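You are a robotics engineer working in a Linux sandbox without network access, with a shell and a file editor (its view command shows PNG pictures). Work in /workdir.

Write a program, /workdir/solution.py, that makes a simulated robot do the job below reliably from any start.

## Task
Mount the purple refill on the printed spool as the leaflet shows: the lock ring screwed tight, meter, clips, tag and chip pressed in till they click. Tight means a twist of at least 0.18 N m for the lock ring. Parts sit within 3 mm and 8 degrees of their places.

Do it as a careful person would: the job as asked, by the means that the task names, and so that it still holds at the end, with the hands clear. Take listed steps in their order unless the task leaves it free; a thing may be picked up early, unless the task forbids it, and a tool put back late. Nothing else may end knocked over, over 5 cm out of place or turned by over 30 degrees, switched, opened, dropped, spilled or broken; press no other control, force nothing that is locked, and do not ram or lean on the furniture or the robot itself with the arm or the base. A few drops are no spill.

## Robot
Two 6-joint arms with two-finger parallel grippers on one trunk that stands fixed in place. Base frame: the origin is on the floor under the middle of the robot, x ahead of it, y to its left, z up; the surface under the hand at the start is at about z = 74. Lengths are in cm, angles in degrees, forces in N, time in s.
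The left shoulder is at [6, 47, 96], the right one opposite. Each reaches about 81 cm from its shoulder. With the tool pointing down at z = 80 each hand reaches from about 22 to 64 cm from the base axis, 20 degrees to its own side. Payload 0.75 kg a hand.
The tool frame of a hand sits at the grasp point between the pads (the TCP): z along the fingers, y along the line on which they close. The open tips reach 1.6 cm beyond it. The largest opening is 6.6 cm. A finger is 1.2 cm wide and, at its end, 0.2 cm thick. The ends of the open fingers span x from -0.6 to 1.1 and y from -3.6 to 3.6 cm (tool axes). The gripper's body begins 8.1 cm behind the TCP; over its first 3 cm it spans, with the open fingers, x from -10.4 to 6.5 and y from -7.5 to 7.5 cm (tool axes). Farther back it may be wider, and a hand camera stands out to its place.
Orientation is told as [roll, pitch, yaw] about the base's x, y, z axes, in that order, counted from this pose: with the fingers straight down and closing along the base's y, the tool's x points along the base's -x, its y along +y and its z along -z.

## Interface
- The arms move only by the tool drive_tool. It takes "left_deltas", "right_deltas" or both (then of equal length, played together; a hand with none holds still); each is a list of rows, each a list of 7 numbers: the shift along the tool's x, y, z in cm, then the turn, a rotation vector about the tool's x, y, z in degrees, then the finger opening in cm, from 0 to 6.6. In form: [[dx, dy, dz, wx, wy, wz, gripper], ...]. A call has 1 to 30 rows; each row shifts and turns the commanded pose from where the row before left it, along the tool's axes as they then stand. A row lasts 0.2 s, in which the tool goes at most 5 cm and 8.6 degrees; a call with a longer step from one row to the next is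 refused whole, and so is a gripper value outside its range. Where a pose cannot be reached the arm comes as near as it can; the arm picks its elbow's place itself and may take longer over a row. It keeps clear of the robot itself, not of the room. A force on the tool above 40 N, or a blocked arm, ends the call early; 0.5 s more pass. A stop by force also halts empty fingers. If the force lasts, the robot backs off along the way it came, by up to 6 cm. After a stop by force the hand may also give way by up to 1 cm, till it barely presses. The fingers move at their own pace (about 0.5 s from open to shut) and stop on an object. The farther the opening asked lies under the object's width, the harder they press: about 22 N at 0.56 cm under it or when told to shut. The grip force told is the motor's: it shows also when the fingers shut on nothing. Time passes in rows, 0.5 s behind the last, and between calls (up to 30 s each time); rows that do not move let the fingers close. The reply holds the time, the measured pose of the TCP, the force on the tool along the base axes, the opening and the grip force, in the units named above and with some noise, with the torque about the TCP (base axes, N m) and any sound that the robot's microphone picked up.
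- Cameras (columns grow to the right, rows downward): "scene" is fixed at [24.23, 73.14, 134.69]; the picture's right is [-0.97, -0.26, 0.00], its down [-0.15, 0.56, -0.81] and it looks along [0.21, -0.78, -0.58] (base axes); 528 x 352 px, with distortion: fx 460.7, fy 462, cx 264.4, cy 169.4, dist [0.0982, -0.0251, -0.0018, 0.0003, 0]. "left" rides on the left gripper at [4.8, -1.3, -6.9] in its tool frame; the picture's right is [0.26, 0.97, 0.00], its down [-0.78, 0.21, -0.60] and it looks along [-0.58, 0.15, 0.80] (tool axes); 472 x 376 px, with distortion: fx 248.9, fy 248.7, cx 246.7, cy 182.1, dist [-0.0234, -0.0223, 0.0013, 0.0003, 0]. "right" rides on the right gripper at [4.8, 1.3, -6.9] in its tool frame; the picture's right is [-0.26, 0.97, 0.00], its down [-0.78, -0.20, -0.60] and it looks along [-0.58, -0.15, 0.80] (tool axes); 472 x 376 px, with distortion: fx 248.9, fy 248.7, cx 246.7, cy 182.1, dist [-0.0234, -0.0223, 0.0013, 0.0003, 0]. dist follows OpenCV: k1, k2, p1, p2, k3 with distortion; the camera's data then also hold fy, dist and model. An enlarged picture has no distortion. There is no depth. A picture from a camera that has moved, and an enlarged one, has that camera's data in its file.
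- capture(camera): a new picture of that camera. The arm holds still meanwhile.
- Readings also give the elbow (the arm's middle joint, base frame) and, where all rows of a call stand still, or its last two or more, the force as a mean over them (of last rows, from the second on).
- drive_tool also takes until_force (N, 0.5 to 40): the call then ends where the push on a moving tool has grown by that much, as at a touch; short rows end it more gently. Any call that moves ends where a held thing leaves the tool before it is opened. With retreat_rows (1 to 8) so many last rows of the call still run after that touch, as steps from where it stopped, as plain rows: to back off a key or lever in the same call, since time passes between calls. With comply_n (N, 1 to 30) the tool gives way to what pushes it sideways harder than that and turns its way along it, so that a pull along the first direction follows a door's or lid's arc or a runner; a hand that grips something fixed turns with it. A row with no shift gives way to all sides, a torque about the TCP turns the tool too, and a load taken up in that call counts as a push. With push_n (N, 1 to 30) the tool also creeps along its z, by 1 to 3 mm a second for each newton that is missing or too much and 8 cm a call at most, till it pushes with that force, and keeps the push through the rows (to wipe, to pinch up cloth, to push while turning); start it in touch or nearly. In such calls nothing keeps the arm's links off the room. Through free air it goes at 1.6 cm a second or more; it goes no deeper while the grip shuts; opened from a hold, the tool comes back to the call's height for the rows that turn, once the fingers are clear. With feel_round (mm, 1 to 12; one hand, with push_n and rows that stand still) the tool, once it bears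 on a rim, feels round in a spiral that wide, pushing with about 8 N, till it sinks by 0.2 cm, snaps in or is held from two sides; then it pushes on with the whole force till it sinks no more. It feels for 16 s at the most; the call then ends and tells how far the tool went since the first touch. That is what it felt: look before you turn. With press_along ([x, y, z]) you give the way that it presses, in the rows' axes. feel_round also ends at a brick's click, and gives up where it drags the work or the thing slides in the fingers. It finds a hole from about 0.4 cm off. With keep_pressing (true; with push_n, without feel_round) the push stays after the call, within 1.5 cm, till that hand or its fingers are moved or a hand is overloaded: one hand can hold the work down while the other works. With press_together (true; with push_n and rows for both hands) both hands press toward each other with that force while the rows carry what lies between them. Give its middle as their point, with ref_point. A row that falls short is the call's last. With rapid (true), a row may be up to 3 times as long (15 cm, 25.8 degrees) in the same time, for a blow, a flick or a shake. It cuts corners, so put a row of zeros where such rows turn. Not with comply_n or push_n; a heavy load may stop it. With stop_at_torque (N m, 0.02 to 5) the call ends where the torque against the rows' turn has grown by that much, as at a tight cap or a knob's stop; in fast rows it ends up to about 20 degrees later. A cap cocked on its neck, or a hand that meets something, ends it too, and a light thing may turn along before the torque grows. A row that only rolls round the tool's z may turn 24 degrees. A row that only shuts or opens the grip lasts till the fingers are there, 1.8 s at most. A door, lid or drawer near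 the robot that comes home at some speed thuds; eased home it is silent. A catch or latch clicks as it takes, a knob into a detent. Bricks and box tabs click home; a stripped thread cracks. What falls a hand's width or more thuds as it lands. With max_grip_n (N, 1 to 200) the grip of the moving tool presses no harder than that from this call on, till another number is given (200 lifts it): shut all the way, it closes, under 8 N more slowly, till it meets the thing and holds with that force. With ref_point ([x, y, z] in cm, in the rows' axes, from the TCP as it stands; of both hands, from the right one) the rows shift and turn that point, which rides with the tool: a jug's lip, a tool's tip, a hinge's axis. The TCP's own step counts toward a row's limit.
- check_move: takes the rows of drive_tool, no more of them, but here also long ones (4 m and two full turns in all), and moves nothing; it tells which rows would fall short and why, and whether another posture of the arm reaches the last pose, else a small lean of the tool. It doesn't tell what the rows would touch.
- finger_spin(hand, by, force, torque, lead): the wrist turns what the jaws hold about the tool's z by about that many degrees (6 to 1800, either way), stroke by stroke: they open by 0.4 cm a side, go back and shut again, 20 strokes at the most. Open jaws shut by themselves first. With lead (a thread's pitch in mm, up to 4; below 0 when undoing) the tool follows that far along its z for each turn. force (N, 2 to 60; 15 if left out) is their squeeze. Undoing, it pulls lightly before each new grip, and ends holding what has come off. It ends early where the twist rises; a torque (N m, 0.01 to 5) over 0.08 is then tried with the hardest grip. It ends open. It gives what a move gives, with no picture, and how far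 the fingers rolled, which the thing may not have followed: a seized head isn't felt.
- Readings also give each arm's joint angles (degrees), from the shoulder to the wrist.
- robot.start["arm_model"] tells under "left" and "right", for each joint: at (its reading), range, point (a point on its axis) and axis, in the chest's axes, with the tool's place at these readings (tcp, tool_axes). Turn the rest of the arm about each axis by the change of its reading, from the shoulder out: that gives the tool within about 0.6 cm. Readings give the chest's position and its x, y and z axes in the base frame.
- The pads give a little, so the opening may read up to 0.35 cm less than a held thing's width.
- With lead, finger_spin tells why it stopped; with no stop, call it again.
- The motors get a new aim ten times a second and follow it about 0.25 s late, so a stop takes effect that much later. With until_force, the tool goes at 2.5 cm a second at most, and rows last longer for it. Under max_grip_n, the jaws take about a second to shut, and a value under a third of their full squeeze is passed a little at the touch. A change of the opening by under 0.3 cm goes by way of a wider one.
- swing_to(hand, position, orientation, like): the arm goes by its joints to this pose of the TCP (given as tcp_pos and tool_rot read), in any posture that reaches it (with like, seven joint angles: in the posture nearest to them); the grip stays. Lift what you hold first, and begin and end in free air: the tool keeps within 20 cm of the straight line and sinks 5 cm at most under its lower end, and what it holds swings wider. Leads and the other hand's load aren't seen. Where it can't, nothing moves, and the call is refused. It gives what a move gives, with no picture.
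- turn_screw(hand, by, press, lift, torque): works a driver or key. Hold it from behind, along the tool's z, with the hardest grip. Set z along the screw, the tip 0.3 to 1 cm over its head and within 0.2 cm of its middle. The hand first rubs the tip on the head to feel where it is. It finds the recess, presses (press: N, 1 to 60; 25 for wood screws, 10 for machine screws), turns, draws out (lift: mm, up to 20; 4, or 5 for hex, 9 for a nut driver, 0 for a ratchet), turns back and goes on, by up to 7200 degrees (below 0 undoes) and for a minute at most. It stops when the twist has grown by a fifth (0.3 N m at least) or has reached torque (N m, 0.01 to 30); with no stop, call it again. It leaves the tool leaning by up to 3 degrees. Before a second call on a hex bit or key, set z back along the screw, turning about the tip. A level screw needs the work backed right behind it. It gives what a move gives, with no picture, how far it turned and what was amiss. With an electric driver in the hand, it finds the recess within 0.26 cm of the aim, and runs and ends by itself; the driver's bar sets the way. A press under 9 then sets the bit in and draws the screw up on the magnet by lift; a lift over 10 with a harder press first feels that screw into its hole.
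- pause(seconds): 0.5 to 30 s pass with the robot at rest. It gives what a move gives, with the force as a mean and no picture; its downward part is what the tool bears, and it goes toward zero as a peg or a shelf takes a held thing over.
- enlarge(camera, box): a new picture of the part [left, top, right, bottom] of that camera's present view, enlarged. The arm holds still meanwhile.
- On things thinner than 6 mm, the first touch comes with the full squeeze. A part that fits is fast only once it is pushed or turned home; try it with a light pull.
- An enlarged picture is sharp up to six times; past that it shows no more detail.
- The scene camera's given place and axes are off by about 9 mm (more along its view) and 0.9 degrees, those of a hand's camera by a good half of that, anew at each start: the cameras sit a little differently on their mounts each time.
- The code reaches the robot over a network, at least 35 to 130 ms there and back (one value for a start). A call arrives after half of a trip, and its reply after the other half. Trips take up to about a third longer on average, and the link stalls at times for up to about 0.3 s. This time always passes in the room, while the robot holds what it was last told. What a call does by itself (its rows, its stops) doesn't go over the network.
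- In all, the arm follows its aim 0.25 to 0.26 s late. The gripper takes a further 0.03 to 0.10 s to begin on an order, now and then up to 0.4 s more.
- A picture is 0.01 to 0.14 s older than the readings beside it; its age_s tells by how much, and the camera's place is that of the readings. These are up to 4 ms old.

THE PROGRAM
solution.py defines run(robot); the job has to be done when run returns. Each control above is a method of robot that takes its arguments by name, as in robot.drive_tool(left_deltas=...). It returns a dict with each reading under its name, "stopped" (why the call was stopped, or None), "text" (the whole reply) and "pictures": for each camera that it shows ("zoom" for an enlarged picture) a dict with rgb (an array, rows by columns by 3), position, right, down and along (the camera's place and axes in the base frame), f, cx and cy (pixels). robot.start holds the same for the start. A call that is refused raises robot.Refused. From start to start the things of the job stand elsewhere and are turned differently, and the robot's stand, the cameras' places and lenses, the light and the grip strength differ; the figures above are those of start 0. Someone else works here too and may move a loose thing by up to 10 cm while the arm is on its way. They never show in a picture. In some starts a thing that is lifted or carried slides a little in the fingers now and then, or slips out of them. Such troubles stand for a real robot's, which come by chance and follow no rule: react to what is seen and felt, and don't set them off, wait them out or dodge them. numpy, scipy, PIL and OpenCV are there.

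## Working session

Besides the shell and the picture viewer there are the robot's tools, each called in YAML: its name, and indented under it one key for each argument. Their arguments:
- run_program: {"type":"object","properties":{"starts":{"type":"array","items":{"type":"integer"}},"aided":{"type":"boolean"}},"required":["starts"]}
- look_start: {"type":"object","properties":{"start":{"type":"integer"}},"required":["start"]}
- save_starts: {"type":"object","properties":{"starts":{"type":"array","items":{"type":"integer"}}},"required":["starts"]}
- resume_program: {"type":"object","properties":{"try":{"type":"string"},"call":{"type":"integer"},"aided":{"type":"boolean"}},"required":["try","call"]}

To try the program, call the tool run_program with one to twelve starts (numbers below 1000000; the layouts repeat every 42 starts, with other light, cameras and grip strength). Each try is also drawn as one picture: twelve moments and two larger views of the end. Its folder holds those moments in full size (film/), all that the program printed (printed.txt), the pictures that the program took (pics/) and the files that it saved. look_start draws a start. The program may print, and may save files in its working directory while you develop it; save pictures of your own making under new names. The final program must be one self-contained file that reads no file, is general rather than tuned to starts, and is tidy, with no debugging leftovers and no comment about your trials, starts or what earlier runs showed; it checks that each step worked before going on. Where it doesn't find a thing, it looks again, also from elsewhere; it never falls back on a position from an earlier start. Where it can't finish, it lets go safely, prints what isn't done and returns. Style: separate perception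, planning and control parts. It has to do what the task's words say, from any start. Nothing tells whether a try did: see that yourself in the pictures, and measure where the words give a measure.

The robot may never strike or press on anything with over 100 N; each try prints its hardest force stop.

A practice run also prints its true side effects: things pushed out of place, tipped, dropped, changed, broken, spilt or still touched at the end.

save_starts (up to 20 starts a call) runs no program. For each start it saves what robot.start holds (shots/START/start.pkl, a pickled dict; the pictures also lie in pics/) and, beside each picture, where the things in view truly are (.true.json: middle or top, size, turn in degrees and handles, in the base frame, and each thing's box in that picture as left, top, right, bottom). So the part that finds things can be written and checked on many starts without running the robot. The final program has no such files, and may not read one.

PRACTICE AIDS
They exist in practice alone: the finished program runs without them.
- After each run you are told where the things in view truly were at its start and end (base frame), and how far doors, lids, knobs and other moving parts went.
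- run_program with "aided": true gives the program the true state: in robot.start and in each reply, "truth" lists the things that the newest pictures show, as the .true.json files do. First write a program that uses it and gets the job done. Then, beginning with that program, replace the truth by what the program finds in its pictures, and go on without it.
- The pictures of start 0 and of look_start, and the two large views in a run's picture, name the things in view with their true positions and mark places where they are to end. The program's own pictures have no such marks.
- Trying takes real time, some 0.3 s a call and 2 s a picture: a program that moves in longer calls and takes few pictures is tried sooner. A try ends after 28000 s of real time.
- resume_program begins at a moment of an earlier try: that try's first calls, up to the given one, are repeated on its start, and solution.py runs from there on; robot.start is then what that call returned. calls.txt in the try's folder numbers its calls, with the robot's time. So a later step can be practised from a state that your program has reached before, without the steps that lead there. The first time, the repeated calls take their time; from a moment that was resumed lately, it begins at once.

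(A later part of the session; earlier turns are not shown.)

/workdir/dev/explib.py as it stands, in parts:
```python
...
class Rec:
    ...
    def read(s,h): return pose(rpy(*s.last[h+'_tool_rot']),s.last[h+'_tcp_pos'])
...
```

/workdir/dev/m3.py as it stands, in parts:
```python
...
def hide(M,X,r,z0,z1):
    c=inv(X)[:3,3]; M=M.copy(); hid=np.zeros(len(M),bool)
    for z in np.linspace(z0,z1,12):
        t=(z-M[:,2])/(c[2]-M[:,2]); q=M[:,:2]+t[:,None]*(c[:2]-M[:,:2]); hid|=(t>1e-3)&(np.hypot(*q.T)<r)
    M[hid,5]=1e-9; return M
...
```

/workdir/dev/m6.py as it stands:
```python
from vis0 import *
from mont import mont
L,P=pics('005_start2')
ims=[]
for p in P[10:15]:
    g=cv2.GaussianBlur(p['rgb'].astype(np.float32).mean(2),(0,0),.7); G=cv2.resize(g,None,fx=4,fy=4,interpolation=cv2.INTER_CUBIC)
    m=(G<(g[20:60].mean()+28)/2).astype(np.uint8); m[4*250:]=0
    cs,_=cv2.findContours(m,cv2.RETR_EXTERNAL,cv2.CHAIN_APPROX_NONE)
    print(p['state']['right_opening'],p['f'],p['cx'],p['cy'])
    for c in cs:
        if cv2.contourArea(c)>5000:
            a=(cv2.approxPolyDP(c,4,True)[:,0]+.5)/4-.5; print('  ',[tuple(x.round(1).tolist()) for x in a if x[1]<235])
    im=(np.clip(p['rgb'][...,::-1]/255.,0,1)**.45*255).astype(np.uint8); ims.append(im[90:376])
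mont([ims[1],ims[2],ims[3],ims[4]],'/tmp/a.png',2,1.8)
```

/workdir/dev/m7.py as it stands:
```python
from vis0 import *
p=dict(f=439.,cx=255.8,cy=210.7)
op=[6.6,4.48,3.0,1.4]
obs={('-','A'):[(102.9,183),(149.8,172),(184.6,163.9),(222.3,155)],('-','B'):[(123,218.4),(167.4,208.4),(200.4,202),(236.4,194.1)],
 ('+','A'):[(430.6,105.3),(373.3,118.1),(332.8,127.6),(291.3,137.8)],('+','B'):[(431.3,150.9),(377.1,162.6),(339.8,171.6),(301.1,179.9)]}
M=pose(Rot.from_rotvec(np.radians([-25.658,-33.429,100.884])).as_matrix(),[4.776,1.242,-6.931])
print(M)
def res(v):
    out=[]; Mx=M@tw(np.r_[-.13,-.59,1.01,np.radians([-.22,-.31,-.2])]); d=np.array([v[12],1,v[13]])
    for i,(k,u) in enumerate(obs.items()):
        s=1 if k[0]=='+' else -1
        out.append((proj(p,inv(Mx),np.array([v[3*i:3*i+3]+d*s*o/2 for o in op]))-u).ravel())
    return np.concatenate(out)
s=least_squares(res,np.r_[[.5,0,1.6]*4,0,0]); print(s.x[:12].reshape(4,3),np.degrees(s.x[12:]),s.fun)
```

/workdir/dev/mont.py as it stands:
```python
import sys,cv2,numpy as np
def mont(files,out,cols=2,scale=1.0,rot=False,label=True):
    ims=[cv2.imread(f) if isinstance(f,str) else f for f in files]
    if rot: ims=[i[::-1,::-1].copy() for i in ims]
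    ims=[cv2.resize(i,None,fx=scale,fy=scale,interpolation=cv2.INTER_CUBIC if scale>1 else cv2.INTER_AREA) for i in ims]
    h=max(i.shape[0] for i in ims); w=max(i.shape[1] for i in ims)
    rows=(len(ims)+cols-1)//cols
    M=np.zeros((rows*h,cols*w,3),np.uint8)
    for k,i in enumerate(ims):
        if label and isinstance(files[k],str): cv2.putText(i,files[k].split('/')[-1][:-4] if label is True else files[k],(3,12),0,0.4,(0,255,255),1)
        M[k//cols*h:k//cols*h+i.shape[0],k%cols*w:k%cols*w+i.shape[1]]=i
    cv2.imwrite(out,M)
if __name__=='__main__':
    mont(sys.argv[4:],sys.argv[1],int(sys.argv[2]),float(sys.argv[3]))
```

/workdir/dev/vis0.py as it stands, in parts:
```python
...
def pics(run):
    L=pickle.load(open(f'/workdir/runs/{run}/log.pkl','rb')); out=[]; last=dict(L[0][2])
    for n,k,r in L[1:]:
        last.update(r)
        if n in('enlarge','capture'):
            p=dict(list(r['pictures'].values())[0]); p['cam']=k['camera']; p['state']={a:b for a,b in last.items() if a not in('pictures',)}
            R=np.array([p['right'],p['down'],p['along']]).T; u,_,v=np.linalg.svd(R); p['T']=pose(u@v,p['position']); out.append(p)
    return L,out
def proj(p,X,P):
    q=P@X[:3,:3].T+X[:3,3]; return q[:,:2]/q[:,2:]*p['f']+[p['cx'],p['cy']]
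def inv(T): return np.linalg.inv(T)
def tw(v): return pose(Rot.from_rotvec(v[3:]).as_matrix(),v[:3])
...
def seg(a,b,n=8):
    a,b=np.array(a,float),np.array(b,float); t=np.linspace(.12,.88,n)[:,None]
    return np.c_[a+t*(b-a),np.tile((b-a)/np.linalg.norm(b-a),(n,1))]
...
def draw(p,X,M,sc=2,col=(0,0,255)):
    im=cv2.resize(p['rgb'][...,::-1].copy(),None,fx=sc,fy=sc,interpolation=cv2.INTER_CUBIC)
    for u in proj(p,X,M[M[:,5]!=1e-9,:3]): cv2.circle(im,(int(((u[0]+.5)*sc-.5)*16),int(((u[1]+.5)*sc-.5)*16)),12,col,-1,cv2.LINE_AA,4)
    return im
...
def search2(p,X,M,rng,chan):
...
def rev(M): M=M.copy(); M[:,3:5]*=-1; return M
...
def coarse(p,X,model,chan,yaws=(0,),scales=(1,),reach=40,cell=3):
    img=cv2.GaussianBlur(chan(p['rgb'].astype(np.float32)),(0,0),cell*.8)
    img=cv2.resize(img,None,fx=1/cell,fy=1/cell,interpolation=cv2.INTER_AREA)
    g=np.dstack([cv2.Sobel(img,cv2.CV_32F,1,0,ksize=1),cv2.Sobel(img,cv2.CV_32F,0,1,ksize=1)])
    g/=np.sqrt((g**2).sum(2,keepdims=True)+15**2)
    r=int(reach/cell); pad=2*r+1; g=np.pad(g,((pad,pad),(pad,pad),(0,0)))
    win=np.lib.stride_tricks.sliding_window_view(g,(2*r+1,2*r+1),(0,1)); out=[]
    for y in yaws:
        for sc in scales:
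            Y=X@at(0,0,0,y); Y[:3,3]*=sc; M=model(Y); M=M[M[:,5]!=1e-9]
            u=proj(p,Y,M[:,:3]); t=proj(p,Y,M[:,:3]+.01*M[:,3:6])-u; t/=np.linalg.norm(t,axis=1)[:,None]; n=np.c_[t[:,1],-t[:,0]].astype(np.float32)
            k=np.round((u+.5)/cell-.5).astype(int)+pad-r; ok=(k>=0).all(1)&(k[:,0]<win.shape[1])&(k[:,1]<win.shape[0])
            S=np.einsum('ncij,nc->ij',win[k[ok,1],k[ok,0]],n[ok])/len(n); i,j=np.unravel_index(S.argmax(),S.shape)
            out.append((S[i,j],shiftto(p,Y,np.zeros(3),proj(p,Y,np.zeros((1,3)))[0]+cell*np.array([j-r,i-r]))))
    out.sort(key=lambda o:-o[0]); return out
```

```bash
cd /workdir/dev; python m6.py; python m7.py; python - <<'E'
import pickle,numpy as np
s=pickle.load(open('/workdir/shots/0/start.pkl','rb'))
print(s.keys()); print(s['arm_model']['left']); print({k:(v if k!='rgb' else v.shape) for k,v in s['pictures']['left'].items()})
L=pickle.load(open('/workdir/runs/005_start2/log.pkl','rb'))
for n,k,r in L[1:6]:
    print(n,str(k)[:200],{a:b for a,b in r.items() if a not in('pictures','truth','text')}); print(r['text'][:600])
    for c,p in r['pictures'].items(): print(c,{k:(v if k!='rgb' else v.shape) for k,v in p.items()})
E
```

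```text
6.6 439.0 255.8 210.7
   [(471.4, 228.1), (461.9, 223.6), (449.1, 223.4), (445.1, 225.1), (411.1, 228.4), (403.9, 230.9), (378.4, 233.1)]
   [(122.6, 218.4), (102.6, 183.4), (97.1, 183.4)]
   [(433.6, 104.1), (430.9, 105.6), (431.6, 150.9), (471.4, 224.4), (471.4, 107.6), (441.4, 103.1)]
4.48 439.0 255.8 210.7
   [(167.1, 208.4), (149.6, 172.4), (144.1, 172.4)]
   [(471.4, 137.1), (379.6, 116.6), (373.6, 118.4), (377.4, 162.6), (400.9, 216.4), (403.9, 228.1), (368.6, 233.1)]
3.0 439.0 255.8 210.7
   [(184.4, 164.4), (176.6, 165.1), (200.1, 202.1)]
   [(333.1, 127.9), (340.1, 171.6), (358.1, 220.1), (471.4, 164.9), (341.1, 126.1)]
1.4 439.0 255.8 210.7
   [(222.1, 155.4), (216.4, 155.4), (236.1, 194.1)]
   [(291.6, 138.1), (301.4, 179.9), (471.4, 205.1), (299.9, 136.1)]
0.0 439.0 255.8 210.7
   [(471.4, 225.4), (464.6, 224.1), (460.1, 221.1), (455.1, 220.9), (439.1, 223.9), (428.4, 224.1), (417.4, 227.1), (405.4, 226.9), (263.6, 148.9), (261.4, 145.6), (256.6, 145.4), (251.1, 147.1), (248.6, 151.9)]
[[-0.26 -0.78 -0.58  4.78]
 [ 0.97 -0.21 -0.15  1.24]
 [ 0.   -0.6   0.8  -6.93]
 [ 0.    0.    0.    1.  ]]
[[ 0.63 -0.05  1.94]
 [-0.34 -0.04  1.92]
 [ 0.75 -0.02  1.76]
 [-0.24 -0.03  1.77]] [-0.62  1.11] [-0.24 -0.02  0.46 -0.11 -0.17  0.02 -0.04  0.11 -0.23  0.28  0.56  0.37 -0.06 -0.34 -0.26 -0.29  0.33 -0.37 -0.73  0.46  0.26  0.19  0.13 -0.29  0.11  0.19
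 -0.16  0.44  0.18 -0.45 -0.13 -0.2 ]
dict_keys(['stopped', 'text', 'time_s', 'left_tcp_pos', 'left_tool_rot', 'left_ft_force', 'left_torque', 'left_opening', 'left_gripper_force', 'left_joint angles', 'left_elbow', 'right_tcp_pos', 'right_tool_rot', 'right_ft_force', 'right_torque', 'right_opening', 'right_gripper_force', 'right_joint angles', 'right_elbow', 'chest position', 'chest axes', 'pictures', 'arm_model'])
{'at': [51.58, 14.36, 0.0, 75.96, -0.06, 90.48, 51.35], 'range': [[-175.0, 175.0], [-104.0, 70.0], [0.0, 0.0], [2.0, 178.0], [-175.0, 175.0], [-105.0, 126.0], [-175.0, 175.0]], 'point': [[6.0, 47.0, -4.8], [6.0, 47.0, 0.0], [6.0, 47.0, 0.0], [14.21, 36.65, 27.58], [26.64, 20.98, 27.47], [32.85, 13.15, 27.41], [32.77, 13.27, 16.94]], 'axis': [[0.0, 0.0, -1.0], [0.7834, 0.6215, 0.0], [0.0, 0.0, 0.0], [0.7834, 0.6215, 0.0], [-0.6215, 0.7834, 0.0057], [0.7834, 0.6215, 0.0011], [0.0078, -0.0117, 0.9999]], 'slides': [False, False, False, False, False, False, False], 'tcp': [32.71, 13.38, 7.44], 'tool_axes': [[-1.0, 0.0032, 0.0071], [0.0032, 0.9999, 0.0116], [-0.007, 0.0117, -0.9999]]}
{'position': array([ 27.95,  12.05, 110.38]), 'right': array([-0.2547,  0.9669,  0.0117]), 'down': array([0.7802, 0.1984, 0.5933]), 'along': array([ 0.5713,  0.1602, -0.8049]), 'f': 248.9, 'cx': 246.7, 'cy': 182.1, 'fy': 248.7, 'dist': array([-0.0234, -0.0223,  0.0013,  0.0003,  0.    ]), 'model': 'radial', 'age_s': 0.023, 'rgb': (376, 472, 3)}
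drive_tool {'right_deltas': [[-1.2933405198496803, 0.9692930282118027, 2.081026590145488, -0.06256486282177944, -0.07494496445172225, 0.012827055678034972, 6.6], [-1.2903998862375017, 0.9673083407010046, 2.08377 {'stopped': None, 'time_s': 2.2, 'left_tcp_pos': [34.04, 9.14, 100.26], 'left_tool_rot': [0.8, 0.5, -0.2], 'left_ft_force': [0.3, -0.9, 0.5], 'left_torque': [0.08, 0.02, 0.0], 'left_opening': 6.6, 'left_gripper_force': 0.1, 'left_joint angles': [53.5, 23.6, 0.0, 68.1, 0.0, 89.2, 53.3], 'left_elbow': [16.41, 33.02, 121.08], 'right_tcp_pos': [44.32, -16.2, 88.38], 'right_tool_rot': [-0.3, 0.5, 0.2], 'right_ft_force': [-2.9, -3.0, 0.0], 'right_torque': [-0.03, 0.09, 0.02], 'right_opening': 6.6, 'right_gripper_force': 0.1, 'right_joint angles': [38.7, 32.2, 0.0, 76.9, 0.2, 71.5, 38.4], 'right_elbow': [22.41, -33.77, 118.2], "right joints allow a turn about the tool's z of": [130.0, -210.0], 'chest position': [-0.0, 0.0, 96.03], 'chest axes': [[1.0, 0.0, 0.0], [0.0, 1.0, 0.0], [0.0, 0.0, 1.0]]}
time_s: 2.2
left_tcp_pos: [34.04, 9.14, 100.26]
left_tool_rot: [0.8, 0.5, -0.2]
left_ft_force: [0.3, -0.9, 0.5]
left_torque: [0.08, 0.02, 0.0]
left_opening: 6.6
left_gripper_force: 0.1
left_joint angles: [53.5, 23.6, 0.0, 68.1, 0.0, 89.2, 53.3]
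left_elbow: [16.41, 33.02, 121.08]
right_tcp_pos: [44.32, -16.2, 88.38]
right_tool_rot: [-0.3, 0.5, 0.2]
right_ft_force: [-2.9, -3.0, 0.0]
right_torque: [-0.03, 0.09, 0.02]
right_opening: 6.6
right_gripper_force: 0.1
right_joint angles: [38.7, 32.2, 0.0, 76.9, 0.2, 71.5, 38.4]
right_elbow: [22.41, -33.77, 118.2]
right joints allow a turn about the tool'
capture {'camera': 'right'} {'stopped': None, 'taken': ''}
taken
right {'position': array([ 39.68, -14.91,  95.34]), 'right': array([ 0.2538,  0.9673, -0.0054]), 'down': array([ 0.7807, -0.2015,  0.5915]), 'along': array([ 0.5711, -0.1544, -0.8062]), 'f': 248.9, 'cx': 246.7, 'cy': 182.1, 'fy': 248.7, 'dist': array([-0.0234, -0.0223,  0.0013,  0.0003,  0.    ]), 'model': 'radial', 'age_s': 0.125, 'rgb': (376, 472, 3)}
enlarge {'camera': 'right', 'box': [0.0, 0.0, 472.0, 376.0]} {'stopped': None, '0.84 times; it has an f, cx and cy of its own': ''}
0.84 times; it has an f, cx and cy of its own
zoom {'position': array([ 39.69, -14.9 ,  95.35]), 'right': array([ 0.2538,  0.9673, -0.0052]), 'down': array([ 0.7806, -0.2016,  0.5917]), 'along': array([ 0.5713, -0.1542, -0.8061]), 'f': 208.3, 'cx': 254.6, 'cy': 180.8, 'age_s': 0.098, 'rgb': (376, 472, 3)}
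enlarge {'camera': 'right', 'box': [131.01908837106095, 18.484357845761295, 367.01908837106095, 206.48435784576128]} {'stopped': None, '1.94 times; it has an f, cx and cy of its own': ''}
1.94 times; it has an f, cx and cy of its own
zoom {'position': array([ 39.69, -14.9 ,  95.35]), 'right': array([ 0.2538,  0.9673, -0.0051]), 'down': array([ 0.7805, -0.2016,  0.5917]), 'along': array([ 0.5714, -0.1542, -0.8061]), 'f': 483.4, 'cx': 231.4, 'cy': 328.2, 'age_s': 0.115, 'rgb': (376, 472, 3)}
drive_tool {'right_deltas': [[-0.07105742407944504, -0.26637668822831806, 0.0, 0.0, 0.0, -5.999999999999999, 6.6], [-0.04282421820464394, -0.2723449722015328, 0.0, 0.0, 0.0, -5.999999999999999, 6.6], [-0.0141218 {'stopped': None, 'time_s': 5.3, 'left_tcp_pos': [34.03, 9.14, 100.25], 'left_tool_rot': [0.8, 0.5, -0.2], 'left_ft_force': [0.3, -0.9, -0.2], 'left_torque': [0.07, 0.01, 0.03], 'left_opening': 6.6, 'left_gripper_force': 0.0, 'left_joint angles': [53.5, 23.6, 0.0, 68.2, 0.0, 89.2, 53.3], 'left_elbow': [16.41, 33.02, 121.08], 'right_tcp_pos': [45.2, -18.59, 87.3], 'right_tool_rot': [0.5, 1.1, 59.9], 'right_ft_force': [4.8, 2.4, -1.3], 'right_torque': [0.03, 0.04, -0.04], 'right_opening': 6.6, 'right_gripper_force': 0.1, 'right_joint angles': [35.9, 32.0, 0.0, 79.5, 0.0, 69.7, -24.0], 'right_elbow': [23.01, -34.71, 118.3], "right joints allow a turn about the tool's z of": [200.0, -150.0], 'chest position': [-0.0, 0.0, 96.03], 'chest axes': [[1.0, 0.0, 0.0], [0.0, 1.0, 0.0], [0.0, 0.0, 1.0]]}
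time_s: 5.3
left_tcp_pos: [34.03, 9.14, 100.25]
left_tool_rot: [0.8, 0.5, -0.2]
left_ft_force: [0.3, -0.9, -0.2]
left_torque: [0.07, 0.01, 0.03]
left_opening: 6.6
left_gripper_force: 0.0
left_joint angles: [53.5, 23.6, 0.0, 68.2, 0.0, 89.2, 53.3]
left_elbow: [16.41, 33.02, 121.08]
right_tcp_pos: [45.2, -18.59, 87.3]
right_tool_rot: [0.5, 1.1, 59.9]
right_ft_force: [4.8, 2.4, -1.3]
right_torque: [0.03, 0.04, -0.04]
right_opening: 6.6
right_gripper_force: 0.1
right_joint angles: [35.9, 32.0, 0.0, 79.5, 0.0, 69.7, -24.0]
right_elbow: [23.01, -34.71, 118.3]
right joints allow a turn about the tool
```

View /tmp/a.png

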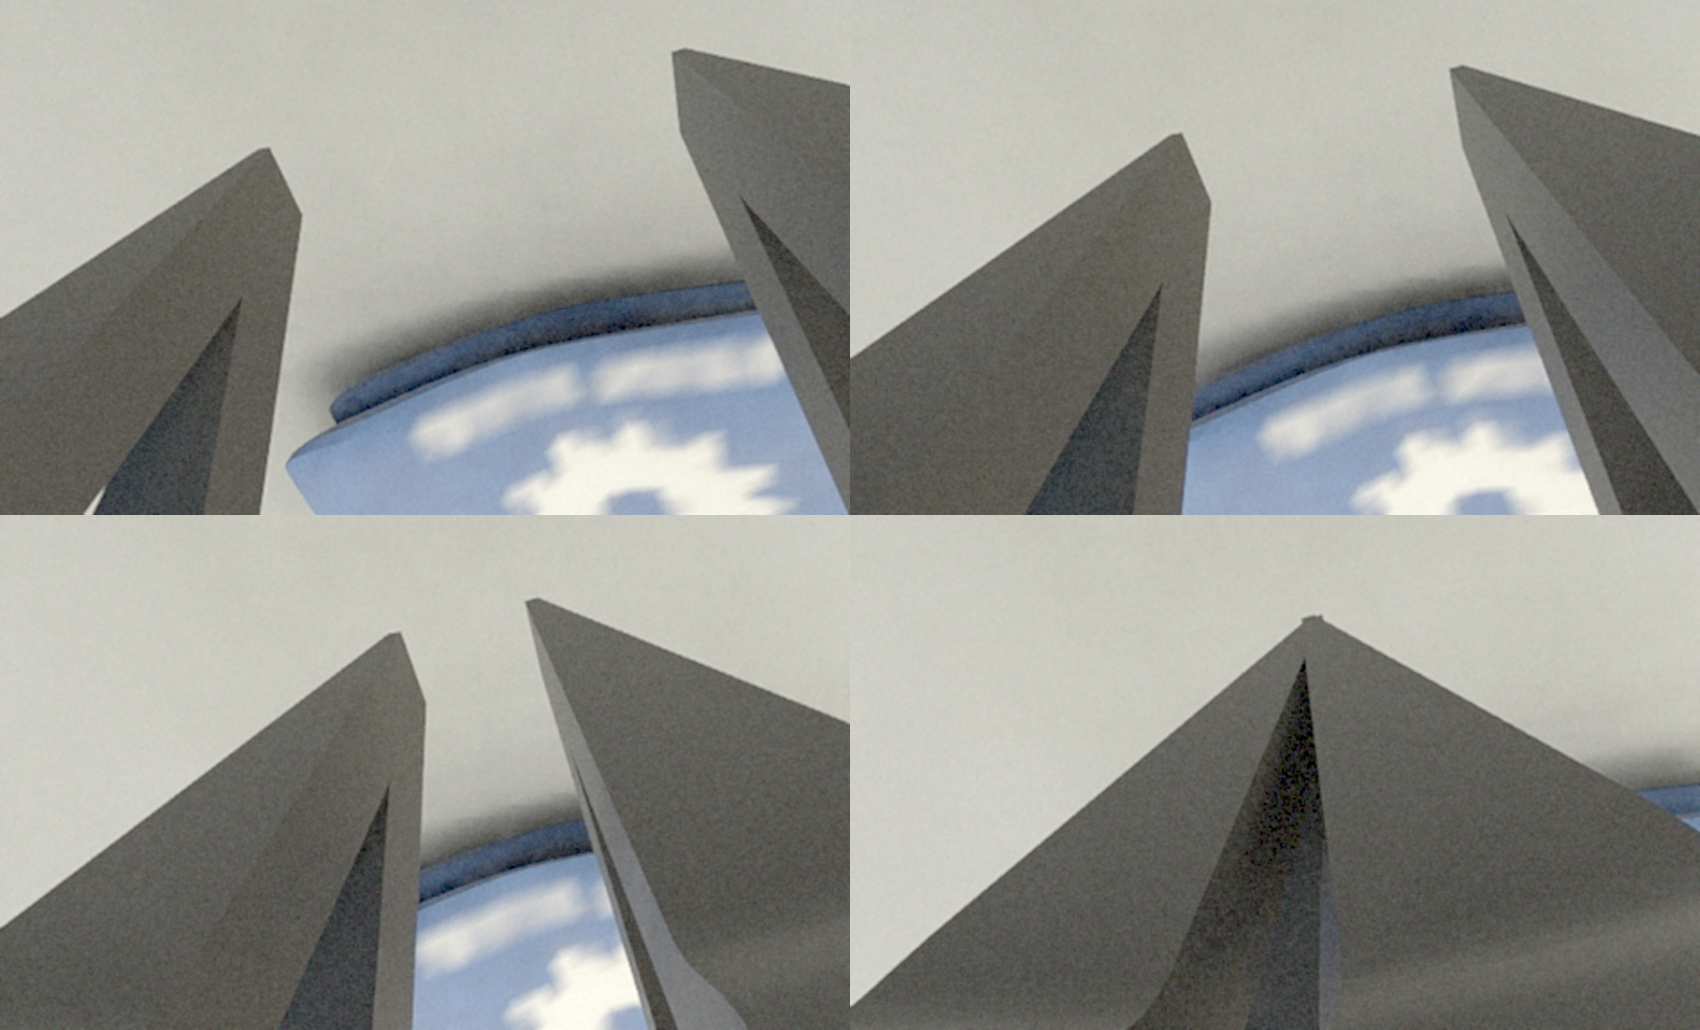

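```bash
mkdir -p /workdir/src && cd /workdir/src && cat > 10_geometry.py <<'E'
import cv2
import numpy as np
from scipy.optimize import least_squares

HANDS = ("left", "right")


# ======================================================================
# Geometry. Lengths are in cm, poses are 4 x 4 matrices, angles in degrees
# except for joint angles and rotation vectors, which are in radians.
# ======================================================================

def pose(axes=np.eye(3), origin=(0, 0, 0)):
    matrix = np.eye(4)
    matrix[:3, :3], matrix[:3, 3] = axes, origin
    return matrix


def rotation(vector):
    return cv2.Rodrigues(np.asarray(vector, float))[0]


def rotation_vector(axes):
    return cv2.Rodrigues(np.ascontiguousarray(axes[:3, :3]))[0].ravel()


def turn(axis, angle):
    return pose(rotation(np.eye(3)["xyz".index(axis)] * np.radians(angle)))


def shift(x=0, y=0, z=0):
    return pose(origin=(x, y, z))


def upright(x, y, z, yaw=0):
    return shift(x, y, z) @ turn("z", yaw)


def inverse(matrix):
    return pose(matrix[:3, :3].T, -matrix[:3, :3].T @ matrix[:3, 3])


def from_twist(twist):
    return pose(rotation(twist[3:]), twist[:3])


def to_twist(matrix):
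    return np.r_[matrix[:3, 3], rotation_vector(matrix)]


def apply(matrix, points):
    return np.asarray(points, float) @ matrix[:3, :3].T + matrix[:3, 3]


def orthonormal(axes):
    left, _, right = np.linalg.svd(axes)
    return left @ right


def wrap(angle, period=360):
    return (angle + period / 2) % period - period / 2


def yaw_of(matrix):
    return np.degrees(np.arctan2(matrix[1, 0] - matrix[0, 1], matrix[0, 0] + matrix[1, 1]))


def lean_of(matrix):
    return np.degrees(np.arccos(np.clip(matrix[2, 2], -1, 1)))


def gap(a, b):
    """Distance between two poses, seen from above."""
    return np.hypot(*(a[:2, 3] - b[:2, 3]))


def tool_down(heading, tilt=0):
    """The tool pointing down, its camera looking along the heading and its fingers tilted that way."""
    return turn("z", heading) @ turn("y", 180 - tilt)


class Chain:
    """Kinematics of one arm."""

    JOINTS = [0, 1, 3, 4, 5, 6]
    LEVER = np.array([1, 1, 1, 20, 20, 20])

    def __init__(self, start, hand):
        model = start["arm_model"][hand]
        chest = pose(orthonormal(np.transpose(start["chest axes"])), start["chest position"])
        self.rest = np.radians(model["at"])[self.JOINTS]
        self.limits = np.radians(model["range"])[self.JOINTS].T
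        self.points = apply(chest, model["point"])[self.JOINTS]
        axes = np.array(model["axis"])[self.JOINTS] @ chest[:3, :3].T
        self.axes = axes / np.linalg.norm(axes, axis=1)[:, None]
        self.rest_tool = chest @ pose(orthonormal(np.transpose(model["tool_axes"])), model["tcp"])
        self.shoulder = self.points[1]

    def forward(self, joints, with_jacobian=False):
        frame, points, axes = np.eye(4), [], []
        for axis, point, angle in zip(self.axes, self.points, joints - self.rest):
            points.append(apply(frame, point))
            axes.append(frame[:3, :3] @ axis)
            turned = rotation(axis * angle)
            frame = frame @ pose(turned, point - turned @ point)
        tool = frame @ self.rest_tool
        if not with_jacobian:
            return tool
        return tool, np.c_[np.cross(axes, tool[:3, 3] - np.array(points)), axes].T

    def solve(self, tool, seed):
        """The joint angles near the seed that give this tool pose, whether within their limits or not."""
        joints = np.array(seed, float)
        for _ in range(30):
            now, jacobian = self.forward(joints, True)
            error = np.r_[tool[:3, 3] - now[:3, 3], rotation_vector(tool @ now.T * 0 + pose(tool[:3, :3] @ now[:3, :3].T))]
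            error, jacobian = error * self.LEVER, jacobian * self.LEVER[:, None]
            if np.abs(error).max() < 1e-3:
                break
            step = np.linalg.solve(jacobian.T @ jacobian + 0.05 * np.eye(6), jacobian.T @ error)
            joints += step * min(1, 0.4 / np.abs(step).max())
        return joints

    def posture(self, tool):
        """The joint angles of the elbow-up posture for a tool that points roughly down."""
        wrist = apply(tool, [0, 0, -WRIST_LENGTH]) - self.shoulder
        waist = -np.arctan2(wrist[1], wrist[0])
        heading = np.arctan2(-tool[0, 1], tool[1, 1])
        roll = np.radians(wrap(np.degrees(-waist - heading)))
        joints = self.solve(tool, [waist, 0.5, 1.3, 0, 1.3, -roll])
        joints[5] = np.radians(wrap(np.degrees(joints[5])))
        return joints
E
cd /workdir/dev; python - <<'E'
import pickle,numpy as np
for n in (0,5):
  s=pickle.load(open(f'/workdir/shots/{n}/start.pkl','rb'))
  for h in('left','right'):
    m=s['arm_model'][h]; print(h,m['at'],m['axis'][0],m['axis'][6],m['point'][1],s[h+'_tool_rot'],s['chest position'],s['chest axes'])
    P=np.array(m['point']); print(np.linalg.norm(P[3]-P[1]),np.linalg.norm(P[5]-P[3]),np.linalg.norm(m['tcp']-P[5]))
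L=pickle.load(open('/workdir/runs/006_start2/log.pkl','rb'))
for n,k,r in L[1::9]:
    if n=='drive_tool': print(r['right_tcp_pos'],r['right_tool_rot'],r['right_joint angles'],r["right joints allow a turn about the tool's z of"])
E
```

```text
left [51.58, 14.36, 0.0, 75.96, -0.06, 90.48, 51.35] [0.0, 0.0, -1.0] [0.0078, -0.0117, 0.9999] [6.0, 47.0, 0.0] [0.7, 0.4, -0.2] [-0.0, 0.0, 95.99] [[1.0, 0.0004, 0.0], [-0.0004, 1.0, 0.0], [0.0, 0.0, 1.0]]
30.580761926413803 29.9954746586881 19.97181514034215
right [60.38, 14.23, 0.0, 71.3, -0.03, 95.39, 60.12] [0.0, 0.0, 1.0] [-0.0075, -0.0142, -0.9999] [6.0, -47.0, 0.0] [-0.8, 0.4, 0.2] [-0.0, 0.0, 95.99] [[1.0, 0.0004, 0.0], [-0.0004, 1.0, 0.0], [0.0, 0.0, 1.0]]
30.59018306581378 29.998733306591465 19.972453529799488
left [43.3, 18.56, 0.0, 83.36, 0.13, 79.09, 43.06] [0.0, 0.0, -1.0] [0.0145, -0.0105, 0.9998] [6.0, 47.0, 0.0] [0.6, 0.8, -0.2] [-0.0, -0.01, 95.99] [[1.0, 0.0, 0.0], [0.0, 1.0, 0.0], [0.0, 0.0, 1.0]]
30.582210515265242 29.996376447831164 19.98306533042416
right [42.73, 15.38, 0.0, 81.13, 0.13, 84.28, 42.43] [0.0, 0.0, 1.0] [-0.0117, -0.0078, -0.9999] [6.0, -47.0, 0.0] [-0.4, 0.6, 0.2] [-0.0, -0.01, 95.99] [[1.0, 0.0, 0.0], [0.0, 1.0, 0.0], [0.0, 0.0, 1.0]]
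30.58947694878093 30.00144163202829 19.971965351462035
[34.35, -23.7, 105.02] [-0.4, 0.7, 0.1] [39.4, 2.0, 0.0, 89.5, 0.1, 89.3, 39.2] [130.0, -210.0]
[46.53, -23.59, 86.19] [0.0, -30.3, 89.7] [18.3, 25.0, 0.0, 100.2, 37.9, 51.0, -94.8] [270.0, -80.0]
[38.09, -7.31, 86.45] [0.1, -29.9, 90.3] [42.8, 26.5, 0.0, 96.7, 34.1, 40.9, -70.6] [240.0, -100.0]Traceback (most recent call last):
  File "<stdin>", line 9, in <module>
KeyError: "right joints allow a turn about the tool's z of"
```

```bash
cd /workdir/src && python - <<'E'
s=open('10_geometry.py').read()
s=s.replace("""            error = np.r_[tool[:3, 3] - now[:3, 3], rotation_vector(tool @ now.T * 0 + pose(tool[:3, :3] @ now[:3, :3].T))]
            error, jacobian = error * self.LEVER, jacobian * self.LEVER[:, None]
""","""            error, jacobian = difference(tool, now) * self.LEVER, jacobian * self.LEVER[:, None]
""")
s=s.replace('''def apply(matrix''','''def difference(a, b):
    """Shift and rotation vector from pose b to pose a, along the base axes."""
    return np.r_[a[:3, 3] - b[:3, 3], rotation_vector(a[:3, :3] @ b[:3, :3].T)]


def displaced(matrix, step):
    return pose(rotation(step[3:]) @ matrix[:3, :3], matrix[:3, 3] + step[:3])


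def apply(matrix''')
i=s.index('    def posture')
s=s[:i]+'''    def to_wrist(self, tool):
        return apply(tool, [0, 0, -self.WRIST]) - self.shoulder

    def posture(self, tool):
        """The joint angles of the elbow-up posture for a tool that points roughly down."""
        side, wrist = np.sign(self.axes[0, 2]), self.to_wrist(tool)
        waist = side * np.arctan2(wrist[1], wrist[0])
        heading = np.arctan2(-tool[0, 1], tool[1, 1])
        joints = self.solve(tool, [waist, 0.5, 1.3, 0, 1.3, waist - side * heading])
        joints[5] = wrap(joints[5], 2 * np.pi)
        return joints
'''
s=s.replace("    LEVER = np.array([1, 1, 1, 20, 20, 20])\n","    WRIST = 20.0\n    LEVER = np.array([1, 1, 1, WRIST, WRIST, WRIST])\n")
open('10_geometry.py','w').write(s)
E
cat > 20_edges.py <<'E'


# ======================================================================
# Perception: pictures, and fitting a part's edges to them.
# An edge is an array of rows (point, tangent) in the part's frame; its
# colour channel is brighter on the left of the tangent.
# ======================================================================

def pale(rgb):
    return rgb.min(-1)


def bright(rgb):
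    return rgb.mean(-1)


def not_green(rgb):
    return (rgb[..., 0] + rgb[..., 2]) / 2 - rgb[..., 1]


def green(rgb):
    return rgb[..., 1] - (rgb[..., 0] + rgb[..., 2]) / 2


def orange(rgb):
    return rgb[..., 0] - (rgb[..., 1] + rgb[..., 2]) / 2


def dark(rgb):
    return -rgb[..., 1]


class Picture:
    """An undistorted picture; a hand's picture knows its arm, whose calibration places the camera."""

    def __init__(self, data, arm=None):
        self.rgb = data["rgb"].astype(np.float32)
        self.focal, self.centre = data["f"], np.array([data["cx"], data["cy"]])
        self.size = np.array(self.rgb.shape[1::-1])
        self.told = camera_pose(data)
        self.arm, self.channels = arm, {}
        if arm:
            self.joints = arm.chain.solve(self.told @ inverse(arm.told_mount), arm.joints)
            self.opening = arm.opening

    @property
    def camera(self):
        return self.arm.true_tool(self.joints) @ self.arm.mount if self.arm else self.told

    def channel(self, colour):
        if colour not in self.channels:
            self.channels[colour] = cv2.GaussianBlur(colour(self.rgb), (0, 0), 0.8)
        return self.channels[colour]

    def pixels(self, points):
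        """Where points given in the camera's frame show."""
        return points[..., :2] / np.maximum(points[..., 2:], 0.1) * self.focal + self.centre

    def project(self, points):
        return self.pixels(apply(inverse(self.camera), points))

    def ground(self, pixels, height):
        """Where the rays through these pixels meet a level plane."""
        camera, flat = self.camera, (np.asarray(pixels, float) - self.centre) / self.focal
        rays = np.concatenate([flat, np.ones_like(flat[..., :1])], -1) @ camera[:3, :3].T
        return camera[:3, 3] + rays * (height - camera[2, 3]) / np.minimum(rays[..., 2:], -1e-3)

    def holds(self, pixels, margin=3):
        return ((pixels >= margin) & (pixels < self.size - margin)).all(-1)

    def behind_fingers(self, points):
        """Which points, given in the camera's frame, the hand's own fingers hide."""
        hidden = np.zeros(len(points), bool)
        if self.arm:
            for side in (-1, 1):
                frame = inverse(shift(y=side * self.opening / 2)) @ self.arm.mount
                faces = FINGER_FACES * [1, side, 1, 1]
                hidden |= crosses(frame[:3, 3], apply(frame, points), faces)
        return hidden


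def camera_pose(data):
    return pose(orthonormal(np.transpose([data["right"], data["down"], data["along"]])), data["position"])


def crosses(eye, points, faces):
    """Which lines of sight pass through the convex body whose faces are rows (normal, offset)."""
    at_eye, at_points = faces[:, :3] @ eye - faces[:, 3], points @ faces[:, :3].T - faces[:, 3]
    share = at_eye / (at_eye - at_points + 1e-9)
    enters = np.where(at_points < at_eye, share, 0).max(1)
    leaves = np.where(at_points > at_eye, share, 1).min(1)
    return np.maximum(enters, 0) < np.minimum(leaves, 1)


def line(start, end, count=8):
    start, end = np.array(start, float), np.array(end, float)
    share = np.linspace(0.12, 0.88, count)[:, None]
    return np.c_[start + share * (end - start), np.tile((end - start) / np.linalg.norm(end - start), (count, 1))]


def arc(radius, z, start=0, end=360, count=60):
    angle = np.radians(start + (np.arange(count) + 0.5) * (end - start) / count)
    cos, sin, level = np.cos(angle), np.sin(angle), np.zeros(count)
    return np.c_[radius * cos, radius * sin, level + z, -sin, cos, level]


def rectangle(half_x, half_y, z, count=8):
    corners = [(half_x * i, half_y * j, z) for i, j in ((-1, -1), (1, -1), (1, 1), (-1, 1))]
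    return np.concatenate([line(corners[k - 1], corners[k], count) for k in range(4)])


def flipped(edge):
    return edge * [1, 1, 1, -1, -1, -1]


def placed(frame, edge):
    return np.c_[apply(frame, edge[:, :3]), edge[:, 3:] @ frame[:3, :3].T]


def facing(edge, eye):
    """Where the wall under a level edge faces the eye."""
    return (eye[0] - edge[:, 0]) * edge[:, 4] - (eye[1] - edge[:, 1]) * edge[:, 3] > 0


def outline(top_edge, foot, eye):
    """The silhouette of the convex prism between this edge and the height of its foot."""
    edge = top_edge.copy()
    edge[facing(edge, eye), 2] = foot
    return edge


def clear_of(edge, eye, radius, top):
    """The part of an edge that a column on the part's axis leaves in view."""
    sight = eye - edge[:, :3]
    reach = np.clip((top - edge[:, 2]) / sight[:, 2], 0, 1)
    nearest = np.clip(-(edge[:, :2] * sight[:, :2]).sum(1) / (sight[:, :2] ** 2).sum(1), 0, reach)
    return edge[(reach <= 0) | (np.hypot(*(edge[:, :2] + nearest[:, None] * sight[:, :2]).T) > radius)]


def edges_in_view(picture, model, seen, masked=True):
    """For a part at the pose `seen` in the camera's frame: channel, points, pixels and normals of its edges."""
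    for colour, edge in model(inverse(seen)[:3, 3]):
        points = apply(seen, edge[:, :3])
        pixels = picture.pixels(points)
        along = picture.pixels(points + 0.01 * edge[:, 3:] @ seen[:3, :3].T) - pixels
        normals = np.c_[along[:, 1], -along[:, 0]] / (np.linalg.norm(along, axis=1)[:, None] + 1e-12)
        keep = picture.holds(pixels) & ~(masked & picture.behind_fingers(points))
        if keep.any():
            yield colour, edge[keep, :3], pixels[keep], normals[keep]


def find_edges(image, pixels, normals, reach):
    """How far along each normal the image steps up most, and by how much."""
    offsets = np.arange(-reach - 1.5, reach + 1.51, 0.5)
    profile = 0
    for side in (-2, 0, 2):
        grid = pixels[:, None] + offsets[:, None] * normals[:, None] + side * normals[:, None, ::-1] * [1, -1]
        profile = profile + cv2.remap(image, grid.astype(np.float32), None, cv2.INTER_LINEAR,
                                      borderMode=cv2.BORDER_REPLICATE) / 3
    slope, offsets = profile[:, 2:] - profile[:, :-2], offsets[1:-1]
    best = np.argmax((slope * np.exp(-0.5 * (offsets / reach) ** 2))[:, 1:-1], 1) + 1
    before, peak, after = (slope[np.arange(len(best)), best + k] for k in (-1, 0, 1))
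    fine = 0.25 * np.clip((before - after) / (before - 2 * peak + after - 1e-9), -1, 1)
    return offsets[best] + fine, np.where((peak >= before) & (peak >= after), peak, 0)


def refine(pictures, model, guess, spread, reaches=(0.3, 0.15, 0.08, 0.05, 0.05), masked=True):
    """Fit a part's pose to its edges, looking as far as `reaches` for each.

    `spread` is the trust in the guess: cm along and degrees about the part's axes.
    Returns the pose and the share of its edges that the pictures bear out.
    """
    stiffness = 1 / np.r_[spread[:3], np.radians(spread[3:])] ** 2
    cameras = [inverse(picture.camera) for picture in pictures]
    estimate, support = guess, 0.0
    for reach in reaches:
        rows, misses, scales, total = [], [], [], 0
        for picture, camera in zip(pictures, cameras):
            seen = camera @ estimate
            for colour, points, pixels, normals in edges_in_view(picture, model, seen, masked):
                inside = apply(seen, points)
                span = max(2.0, reach * picture.focal / inside[:, 2].mean())
                miss, strength = find_edges(picture.channel(colour), pixels, normals, span)
                pull = np.c_[normals, -(normals * inside[:, :2]).sum(1) / inside[:, 2]] @ seen[:3, :3]
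                pull *= picture.focal / inside[:, 2:]
                found = strength > EDGE_STRENGTH
                rows.append(np.c_[pull, np.cross(points, pull)][found])
                misses.append(miss[found])
                scales.append(np.full(found.sum(), max(0.5, span / 5)))
                total += len(points)
        if total < 8:
            return guess, 0.0
        rows, misses, scales = map(np.concatenate, (rows, misses, scales))
        drift, step = to_twist(inverse(guess) @ estimate), np.zeros(6)
        for _ in range(6):
            weights = 0.1 / (scales ** 2 + (misses - rows @ step) ** 2)
            step = np.linalg.solve(rows.T * weights @ rows + np.diag(stiffness),
                                   rows.T * weights @ misses - stiffness * drift)
        estimate = estimate @ from_twist(step)
        support = (np.abs(misses - rows @ step) < 2.5 * scales).sum() / total
    return estimate, support


def search(picture, model, guess, reach, yaws=(0,), scales=(1,), masked=True):
    """The pose within `reach` across the view whose edges lie best on the picture's, and its score."""
    camera = picture.camera
    start = inverse(camera) @ guess
    cell = max(2.0, reach * picture.focal / start[2, 3] / 22)
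    half = int(reach * picture.focal / start[2, 3] / cell) + 1
    windows, best = {}, (guess, -1.0)
    for yaw in yaws:
        for scale in scales:
            seen = pose(start[:3, :3], start[:3, 3] * scale) @ turn("z", yaw)
            score, count = 0, 0
            for colour, _, pixels, normals in edges_in_view(picture, model, seen, masked):
                if colour not in windows:
                    windows[colour] = slope_windows(picture.channel(colour), cell, half)
                column, row = np.round((pixels + 0.5) / cell - 0.5).astype(int).T
                score = score + np.einsum("ncij,nc->ij", windows[colour][row, column], normals.astype(np.float32))
                count += len(pixels)
            if count > 8 and score.max() / count > best[1]:
                row, column = np.unravel_index(score.argmax(), score.shape)
                seen[:2, 3] += np.array([column - half, row - half]) * cell * seen[2, 3] / picture.focal
                best = camera @ seen, score.max() / count
    return best


def slope_windows(image, cell, half):
    """For each cell of the shrunk image, the directions of the slope in the cells around it."""
    small = cv2.resize(cv2.GaussianBlur(image, (0, 0), 0.7 * cell), None, fx=1 / cell, fy=1 / cell,
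                       interpolation=cv2.INTER_AREA)
    slopes = np.dstack(np.gradient(small)[::-1])
    slopes /= np.sqrt((slopes ** 2).sum(2, keepdims=True) + (1.5 * EDGE_STRENGTH) ** 2)
    slopes = np.pad(slopes, ((half, half + 1), (half, half + 1), (0, 0)))
    return np.lib.stride_tricks.sliding_window_view(slopes, (2 * half + 1, 2 * half + 1), (0, 1))
E
cd ../dev; cat > n1.py <<'E'
from vis0 import *
L,P=pics('005_start2')
Mt=pose(Rot.from_rotvec(np.radians([-25.658,-33.429,100.884])).as_matrix(),[4.776,1.242,-6.931])
M0=Mt@tw(np.r_[-.13,-.59,1.01,np.radians([-.22,-.31,-.2])])
def dk(a): return -a[...,1]
th=dict(xa=.69,xb=-.29,d=0.,t=.15,bx=-.25,by=0,ax=.25,ay=.5)
Z=1.6
def model(t,o):
    out=[]
    for s in(-1,1):
        y=lambda v:s*(o/2+t['d']+v)
        e=[seg([t['xb']+2*t['bx'],y(2*t['by']),Z-2],[t['xb'],y(0),Z],14),seg([t['xb'],y(0),Z],[t['xa'],y(0),Z],10),seg([t['xa'],y(t['t']),Z],[t['xa']+1.5*t['ax'],y(t['t']+1.5*t['ay']),Z-1.5],12)]
        e=np.concatenate(e); out.append(rev(e) if s>0 else e)
    return np.concatenate(out)
ps=P[10:14]; X=inv(M0@tw([0,0,-.25,0,0,0])); X=inv(pose(np.eye(3),[0,0,-.25])@M0)
names=list(th)
for rng in(14,10,6,4,2,2):
    obs=[search2(p,X,model(th,p['state']['right_opening']),rng,dk) for p in ps]
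    def res(v):
        t=dict(zip(names,v)); out=[]
        for p,(u,n,ok) in zip(ps,obs): out.append((((proj(p,X@tw(v[-6:]),model(t,p['state']['right_opening'])[:,:3])-u)*n).sum(1))[ok])
        w=to=inv(X@tw(v[-6:]))[:3,:3]; r=np.degrees(Rot.from_matrix(M0[:3,:3].T@w).as_rotvec())
        return np.concatenate(out+[r*2,[(t['xa']+t['xb']-.4)*100,(t['t']-.15)*30,t['by']*100]])
    s=least_squares(res,np.r_[list(th.values()),np.zeros(6)],loss='cauchy',f_scale=rng/4); th=dict(zip(names,s.x)); X=X@tw(s.x[-6:])
    print(np.median(abs(s.fun)),len(s.fun),{k:round(float(v),3) for k,v in th.items()},inv(X)[:3,3],s.fun[-6:-3]/2)
print(M0[:3,3])
from mont import mont
mont([draw(p,X,model(th,p['state']['right_opening']),1.5) for p in ps[::2]],'/tmp/a.png',2)
E
python n1.py
```

```text
0.2903276104806869 199 {'xa': 0.771, 'xb': -0.371, 'd': -0.009, 't': -0.209, 'bx': -0.403, 'by': 0.115, 'ax': -0.18, 'ay': 1.604} [ 4.67  0.99 -5.98] [-0.01  0.84 -0.57]
0.2934481983092794 219 {'xa': 0.817, 'xb': -0.417, 'd': -0.007, 't': -0.386, 'bx': -0.414, 'by': 0.125, 'ax': -0.358, 'ay': 1.834} [ 4.62  1.02 -5.99] [ 0.07  0.67 -0.67]
0.30591106401703505 211 {'xa': 0.822, 'xb': -0.422, 'd': -0.008, 't': -0.474, 'bx': -0.393, 'by': 0.117, 'ax': -0.382, 'ay': 1.976} [ 4.61  1.04 -5.97] [-0.11  0.52 -0.45]
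0.23798656821650604 178 {'xa': 0.83, 'xb': -0.43, 'd': -0.007, 't': -0.478, 'bx': -0.377, 'by': 0.109, 'ax': -0.432, 'ay': 2.04} [ 4.59  1.07 -5.97] [-0.1   0.33 -0.39]
0.16349201463204588 142 {'xa': 0.833, 'xb': -0.433, 'd': -0.008, 't': -0.51, 'bx': -0.365, 'by': 0.105, 'ax': -0.492, 'ay': 2.164} [ 4.55  1.08 -5.98] [-0.03  0.17 -0.14]
0.10986705767237284 140 {'xa': 0.855, 'xb': -0.455, 'd': -0.007, 't': -0.643, 'bx': -0.361, 'by': 0.1, 'ax': -0.588, 'ay': 2.406} [ 4.51  1.12 -5.98] [-0.08 -0.06 -0.05]
[ 4.68  1.08 -5.77]
```

View /tmp/a.png

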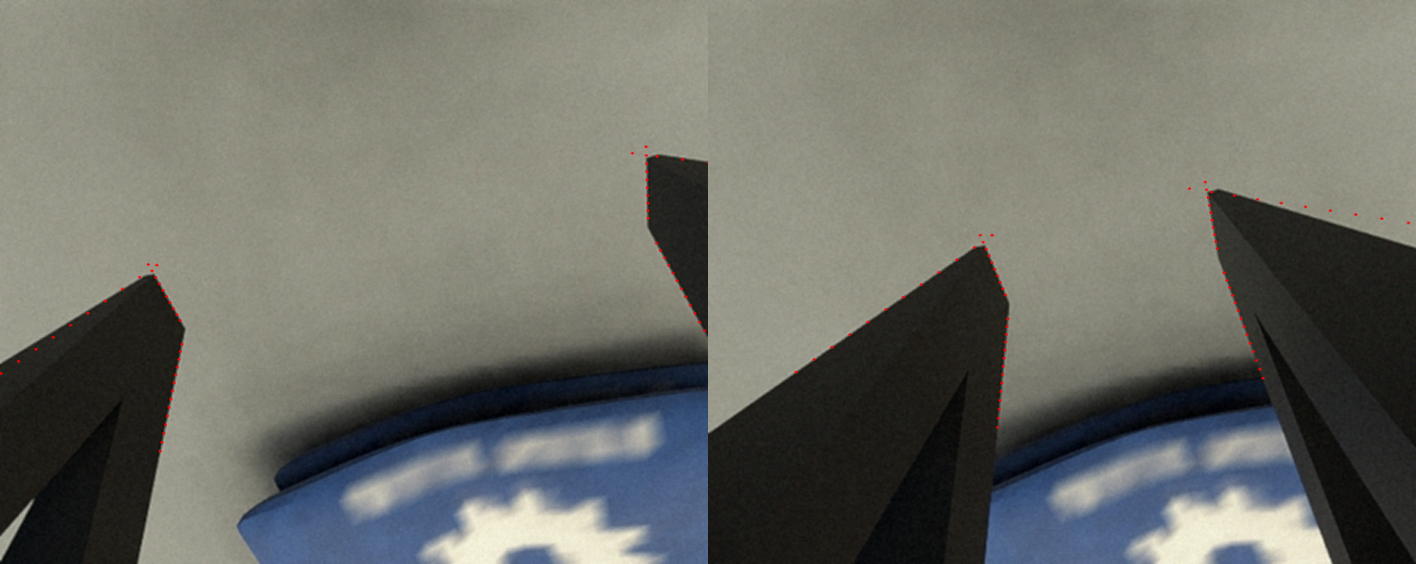

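```bash
cd /workdir/dev; python - <<'E'
from vis0 import *
L,P=pics('005_start2'); p=P[10]
M=pose(Rot.from_rotvec(np.radians([-25.658,-33.429,100.884])).as_matrix(),[4.6,1.1,-5.98])
def ray(u): return M[:3,:3]@np.array([(u[0]/1.5-p['cx'])/p['f'],(u[1]/1.5-p['cy'])/p['f'],1])
N=[]
for s,a,b in((-1,(268,247),(0,432)),(1,(512,190),(708,247)),(-1,(146,277),(0,363)),(1,(660,154),(708,162))):
    n=np.cross(ray(a),ray(b)); n/=np.linalg.norm(n); N.append(n*[1,s,1])
u,w,v=np.linalg.svd(np.array(N)); print(w,v[-1]/-v[-1][2])
E
sed -i 's/ax=.25,ay=.5/ax=.36,ay=.62/; s/bx=-.25,by=0/bx=-.36,by=.1/; s/,t\[.by.\]\*100//; s/(14,10,6,4,2,2)/(20,14,10,6,4,2,2)/' n1.py; python n1.py
```

```text
[1.99 0.19 0.02] [ 0.23  0.36 -1.  ]
0.37477910356210226 211 {'xa': 0.695, 'xb': -0.295, 'd': -0.011, 't': 0.263, 'bx': -0.436, 'by': 0.151, 'ax': 0.067, 'ay': 0.988} [ 4.7   0.97 -5.98] [1.25 0.06 0.82]
0.3929262264042991 216 {'xa': 0.708, 'xb': -0.308, 'd': -0.005, 't': 0.187, 'bx': -0.447, 'by': 0.14, 'ax': -0.123, 'ay': 1.256} [ 4.78  0.94 -6.  ] [3.33 0.07 1.19]
0.35833360558417615 221 {'xa': 0.745, 'xb': -0.345, 'd': -0.009, 't': 0.019, 'bx': -0.437, 'by': 0.135, 'ax': -0.251, 'ay': 1.528} [ 4.72  0.98 -5.98] [3.01 0.04 0.95]
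0.3057885893833537 201 {'xa': 0.719, 'xb': -0.319, 'd': -0.009, 't': 0.149, 'bx': -0.452, 'by': 0.137, 'ax': -0.064, 'ay': 1.052} [ 4.75  1.01 -5.97] [ 1.33 -0.04  0.76]
0.28194852090509104 191 {'xa': 0.714, 'xb': -0.314, 'd': -0.011, 't': 0.149, 'bx': -0.432, 'by': 0.131, 'ax': -0.058, 'ay': 1.065} [ 4.74  1.03 -5.96] [ 0.69 -0.1   0.61]
0.17041483245302097 174 {'xa': 0.703, 'xb': -0.303, 'd': -0.012, 't': 0.145, 'bx': -0.421, 'by': 0.124, 'ax': -0.061, 'ay': 1.133} [ 4.7   1.08 -5.95] [ 0.05 -0.05  0.24]
0.15243595723748188 158 {'xa': 0.702, 'xb': -0.302, 'd': -0.01, 't': 0.155, 'bx': -0.406, 'by': 0.119, 'ax': -0.049, 'ay': 1.118} [ 4.71  1.06 -5.97] [ 0.57 -0.04  0.39]
[ 4.68  1.08 -5.77]
```

```bash
cd /workdir/dev; sed -i 's/ax=.36,ay=.62/ax=.23,ay=.36/; s/bx=-.36,by=.1/bx=-.38,by=.11/; s/(20,14,10,6,4,2,2)/(10,6,6,4,3,2,2)/' n1.py; sed -i 's/X=inv(pose(np.eye(3),\[0,0,-.25\])@M0)/X=inv(pose(M0[:3,:3],[4.7,1.07,-5.97]))/' n1.py; python n1.py
```

```text
0.2415159024384339 191 {'xa': 0.701, 'xb': -0.301, 'd': -0.012, 't': 0.163, 'bx': -0.474, 'by': 0.152, 'ax': 0.118, 'ay': 0.634} [ 4.68  1.03 -5.99] [0.05 0.23 0.52]
0.24437313740207062 230 {'xa': 0.717, 'xb': -0.317, 'd': -0.006, 't': 0.087, 'bx': -0.413, 'by': 0.127, 'ax': 0.092, 'ay': 0.706} [ 4.66  1.04 -6.01] [1.1  0.23 0.45]
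0.26617182577931203 236 {'xa': 0.733, 'xb': -0.333, 'd': -0.002, 't': -0.002, 'bx': -0.369, 'by': 0.107, 'ax': 0.061, 'ay': 0.8} [ 4.67  1.04 -6.02] [2.28 0.11 0.45]
0.22455680820338314 219 {'xa': 0.746, 'xb': -0.346, 'd': -0.005, 't': -0.077, 'bx': -0.355, 'by': 0.101, 'ax': 0.03, 'ay': 0.889} [ 4.65  1.08 -5.99] [ 1.38 -0.02  0.21]
0.1980780893700548 213 {'xa': 0.753, 'xb': -0.353, 'd': -0.005, 't': -0.124, 'bx': -0.356, 'by': 0.1, 'ax': 0.012, 'ay': 0.938} [ 4.64  1.09 -5.99] [ 1.52 -0.05  0.13]
0.149784634916224 180 {'xa': 0.755, 'xb': -0.355, 'd': -0.006, 't': -0.161, 'bx': -0.35, 'by': 0.098, 'ax': 0.008, 'ay': 0.985} [ 4.63  1.11 -5.98] [ 0.75 -0.08  0.05]
0.13690876566831545 185 {'xa': 0.758, 'xb': -0.358, 'd': -0.006, 't': -0.169, 'bx': -0.351, 'by': 0.097, 'ax': 0.006, 'ay': 0.987} [ 4.63  1.11 -5.98] [ 0.04 -0.07  0.04]
[ 4.68  1.08 -5.77]
```

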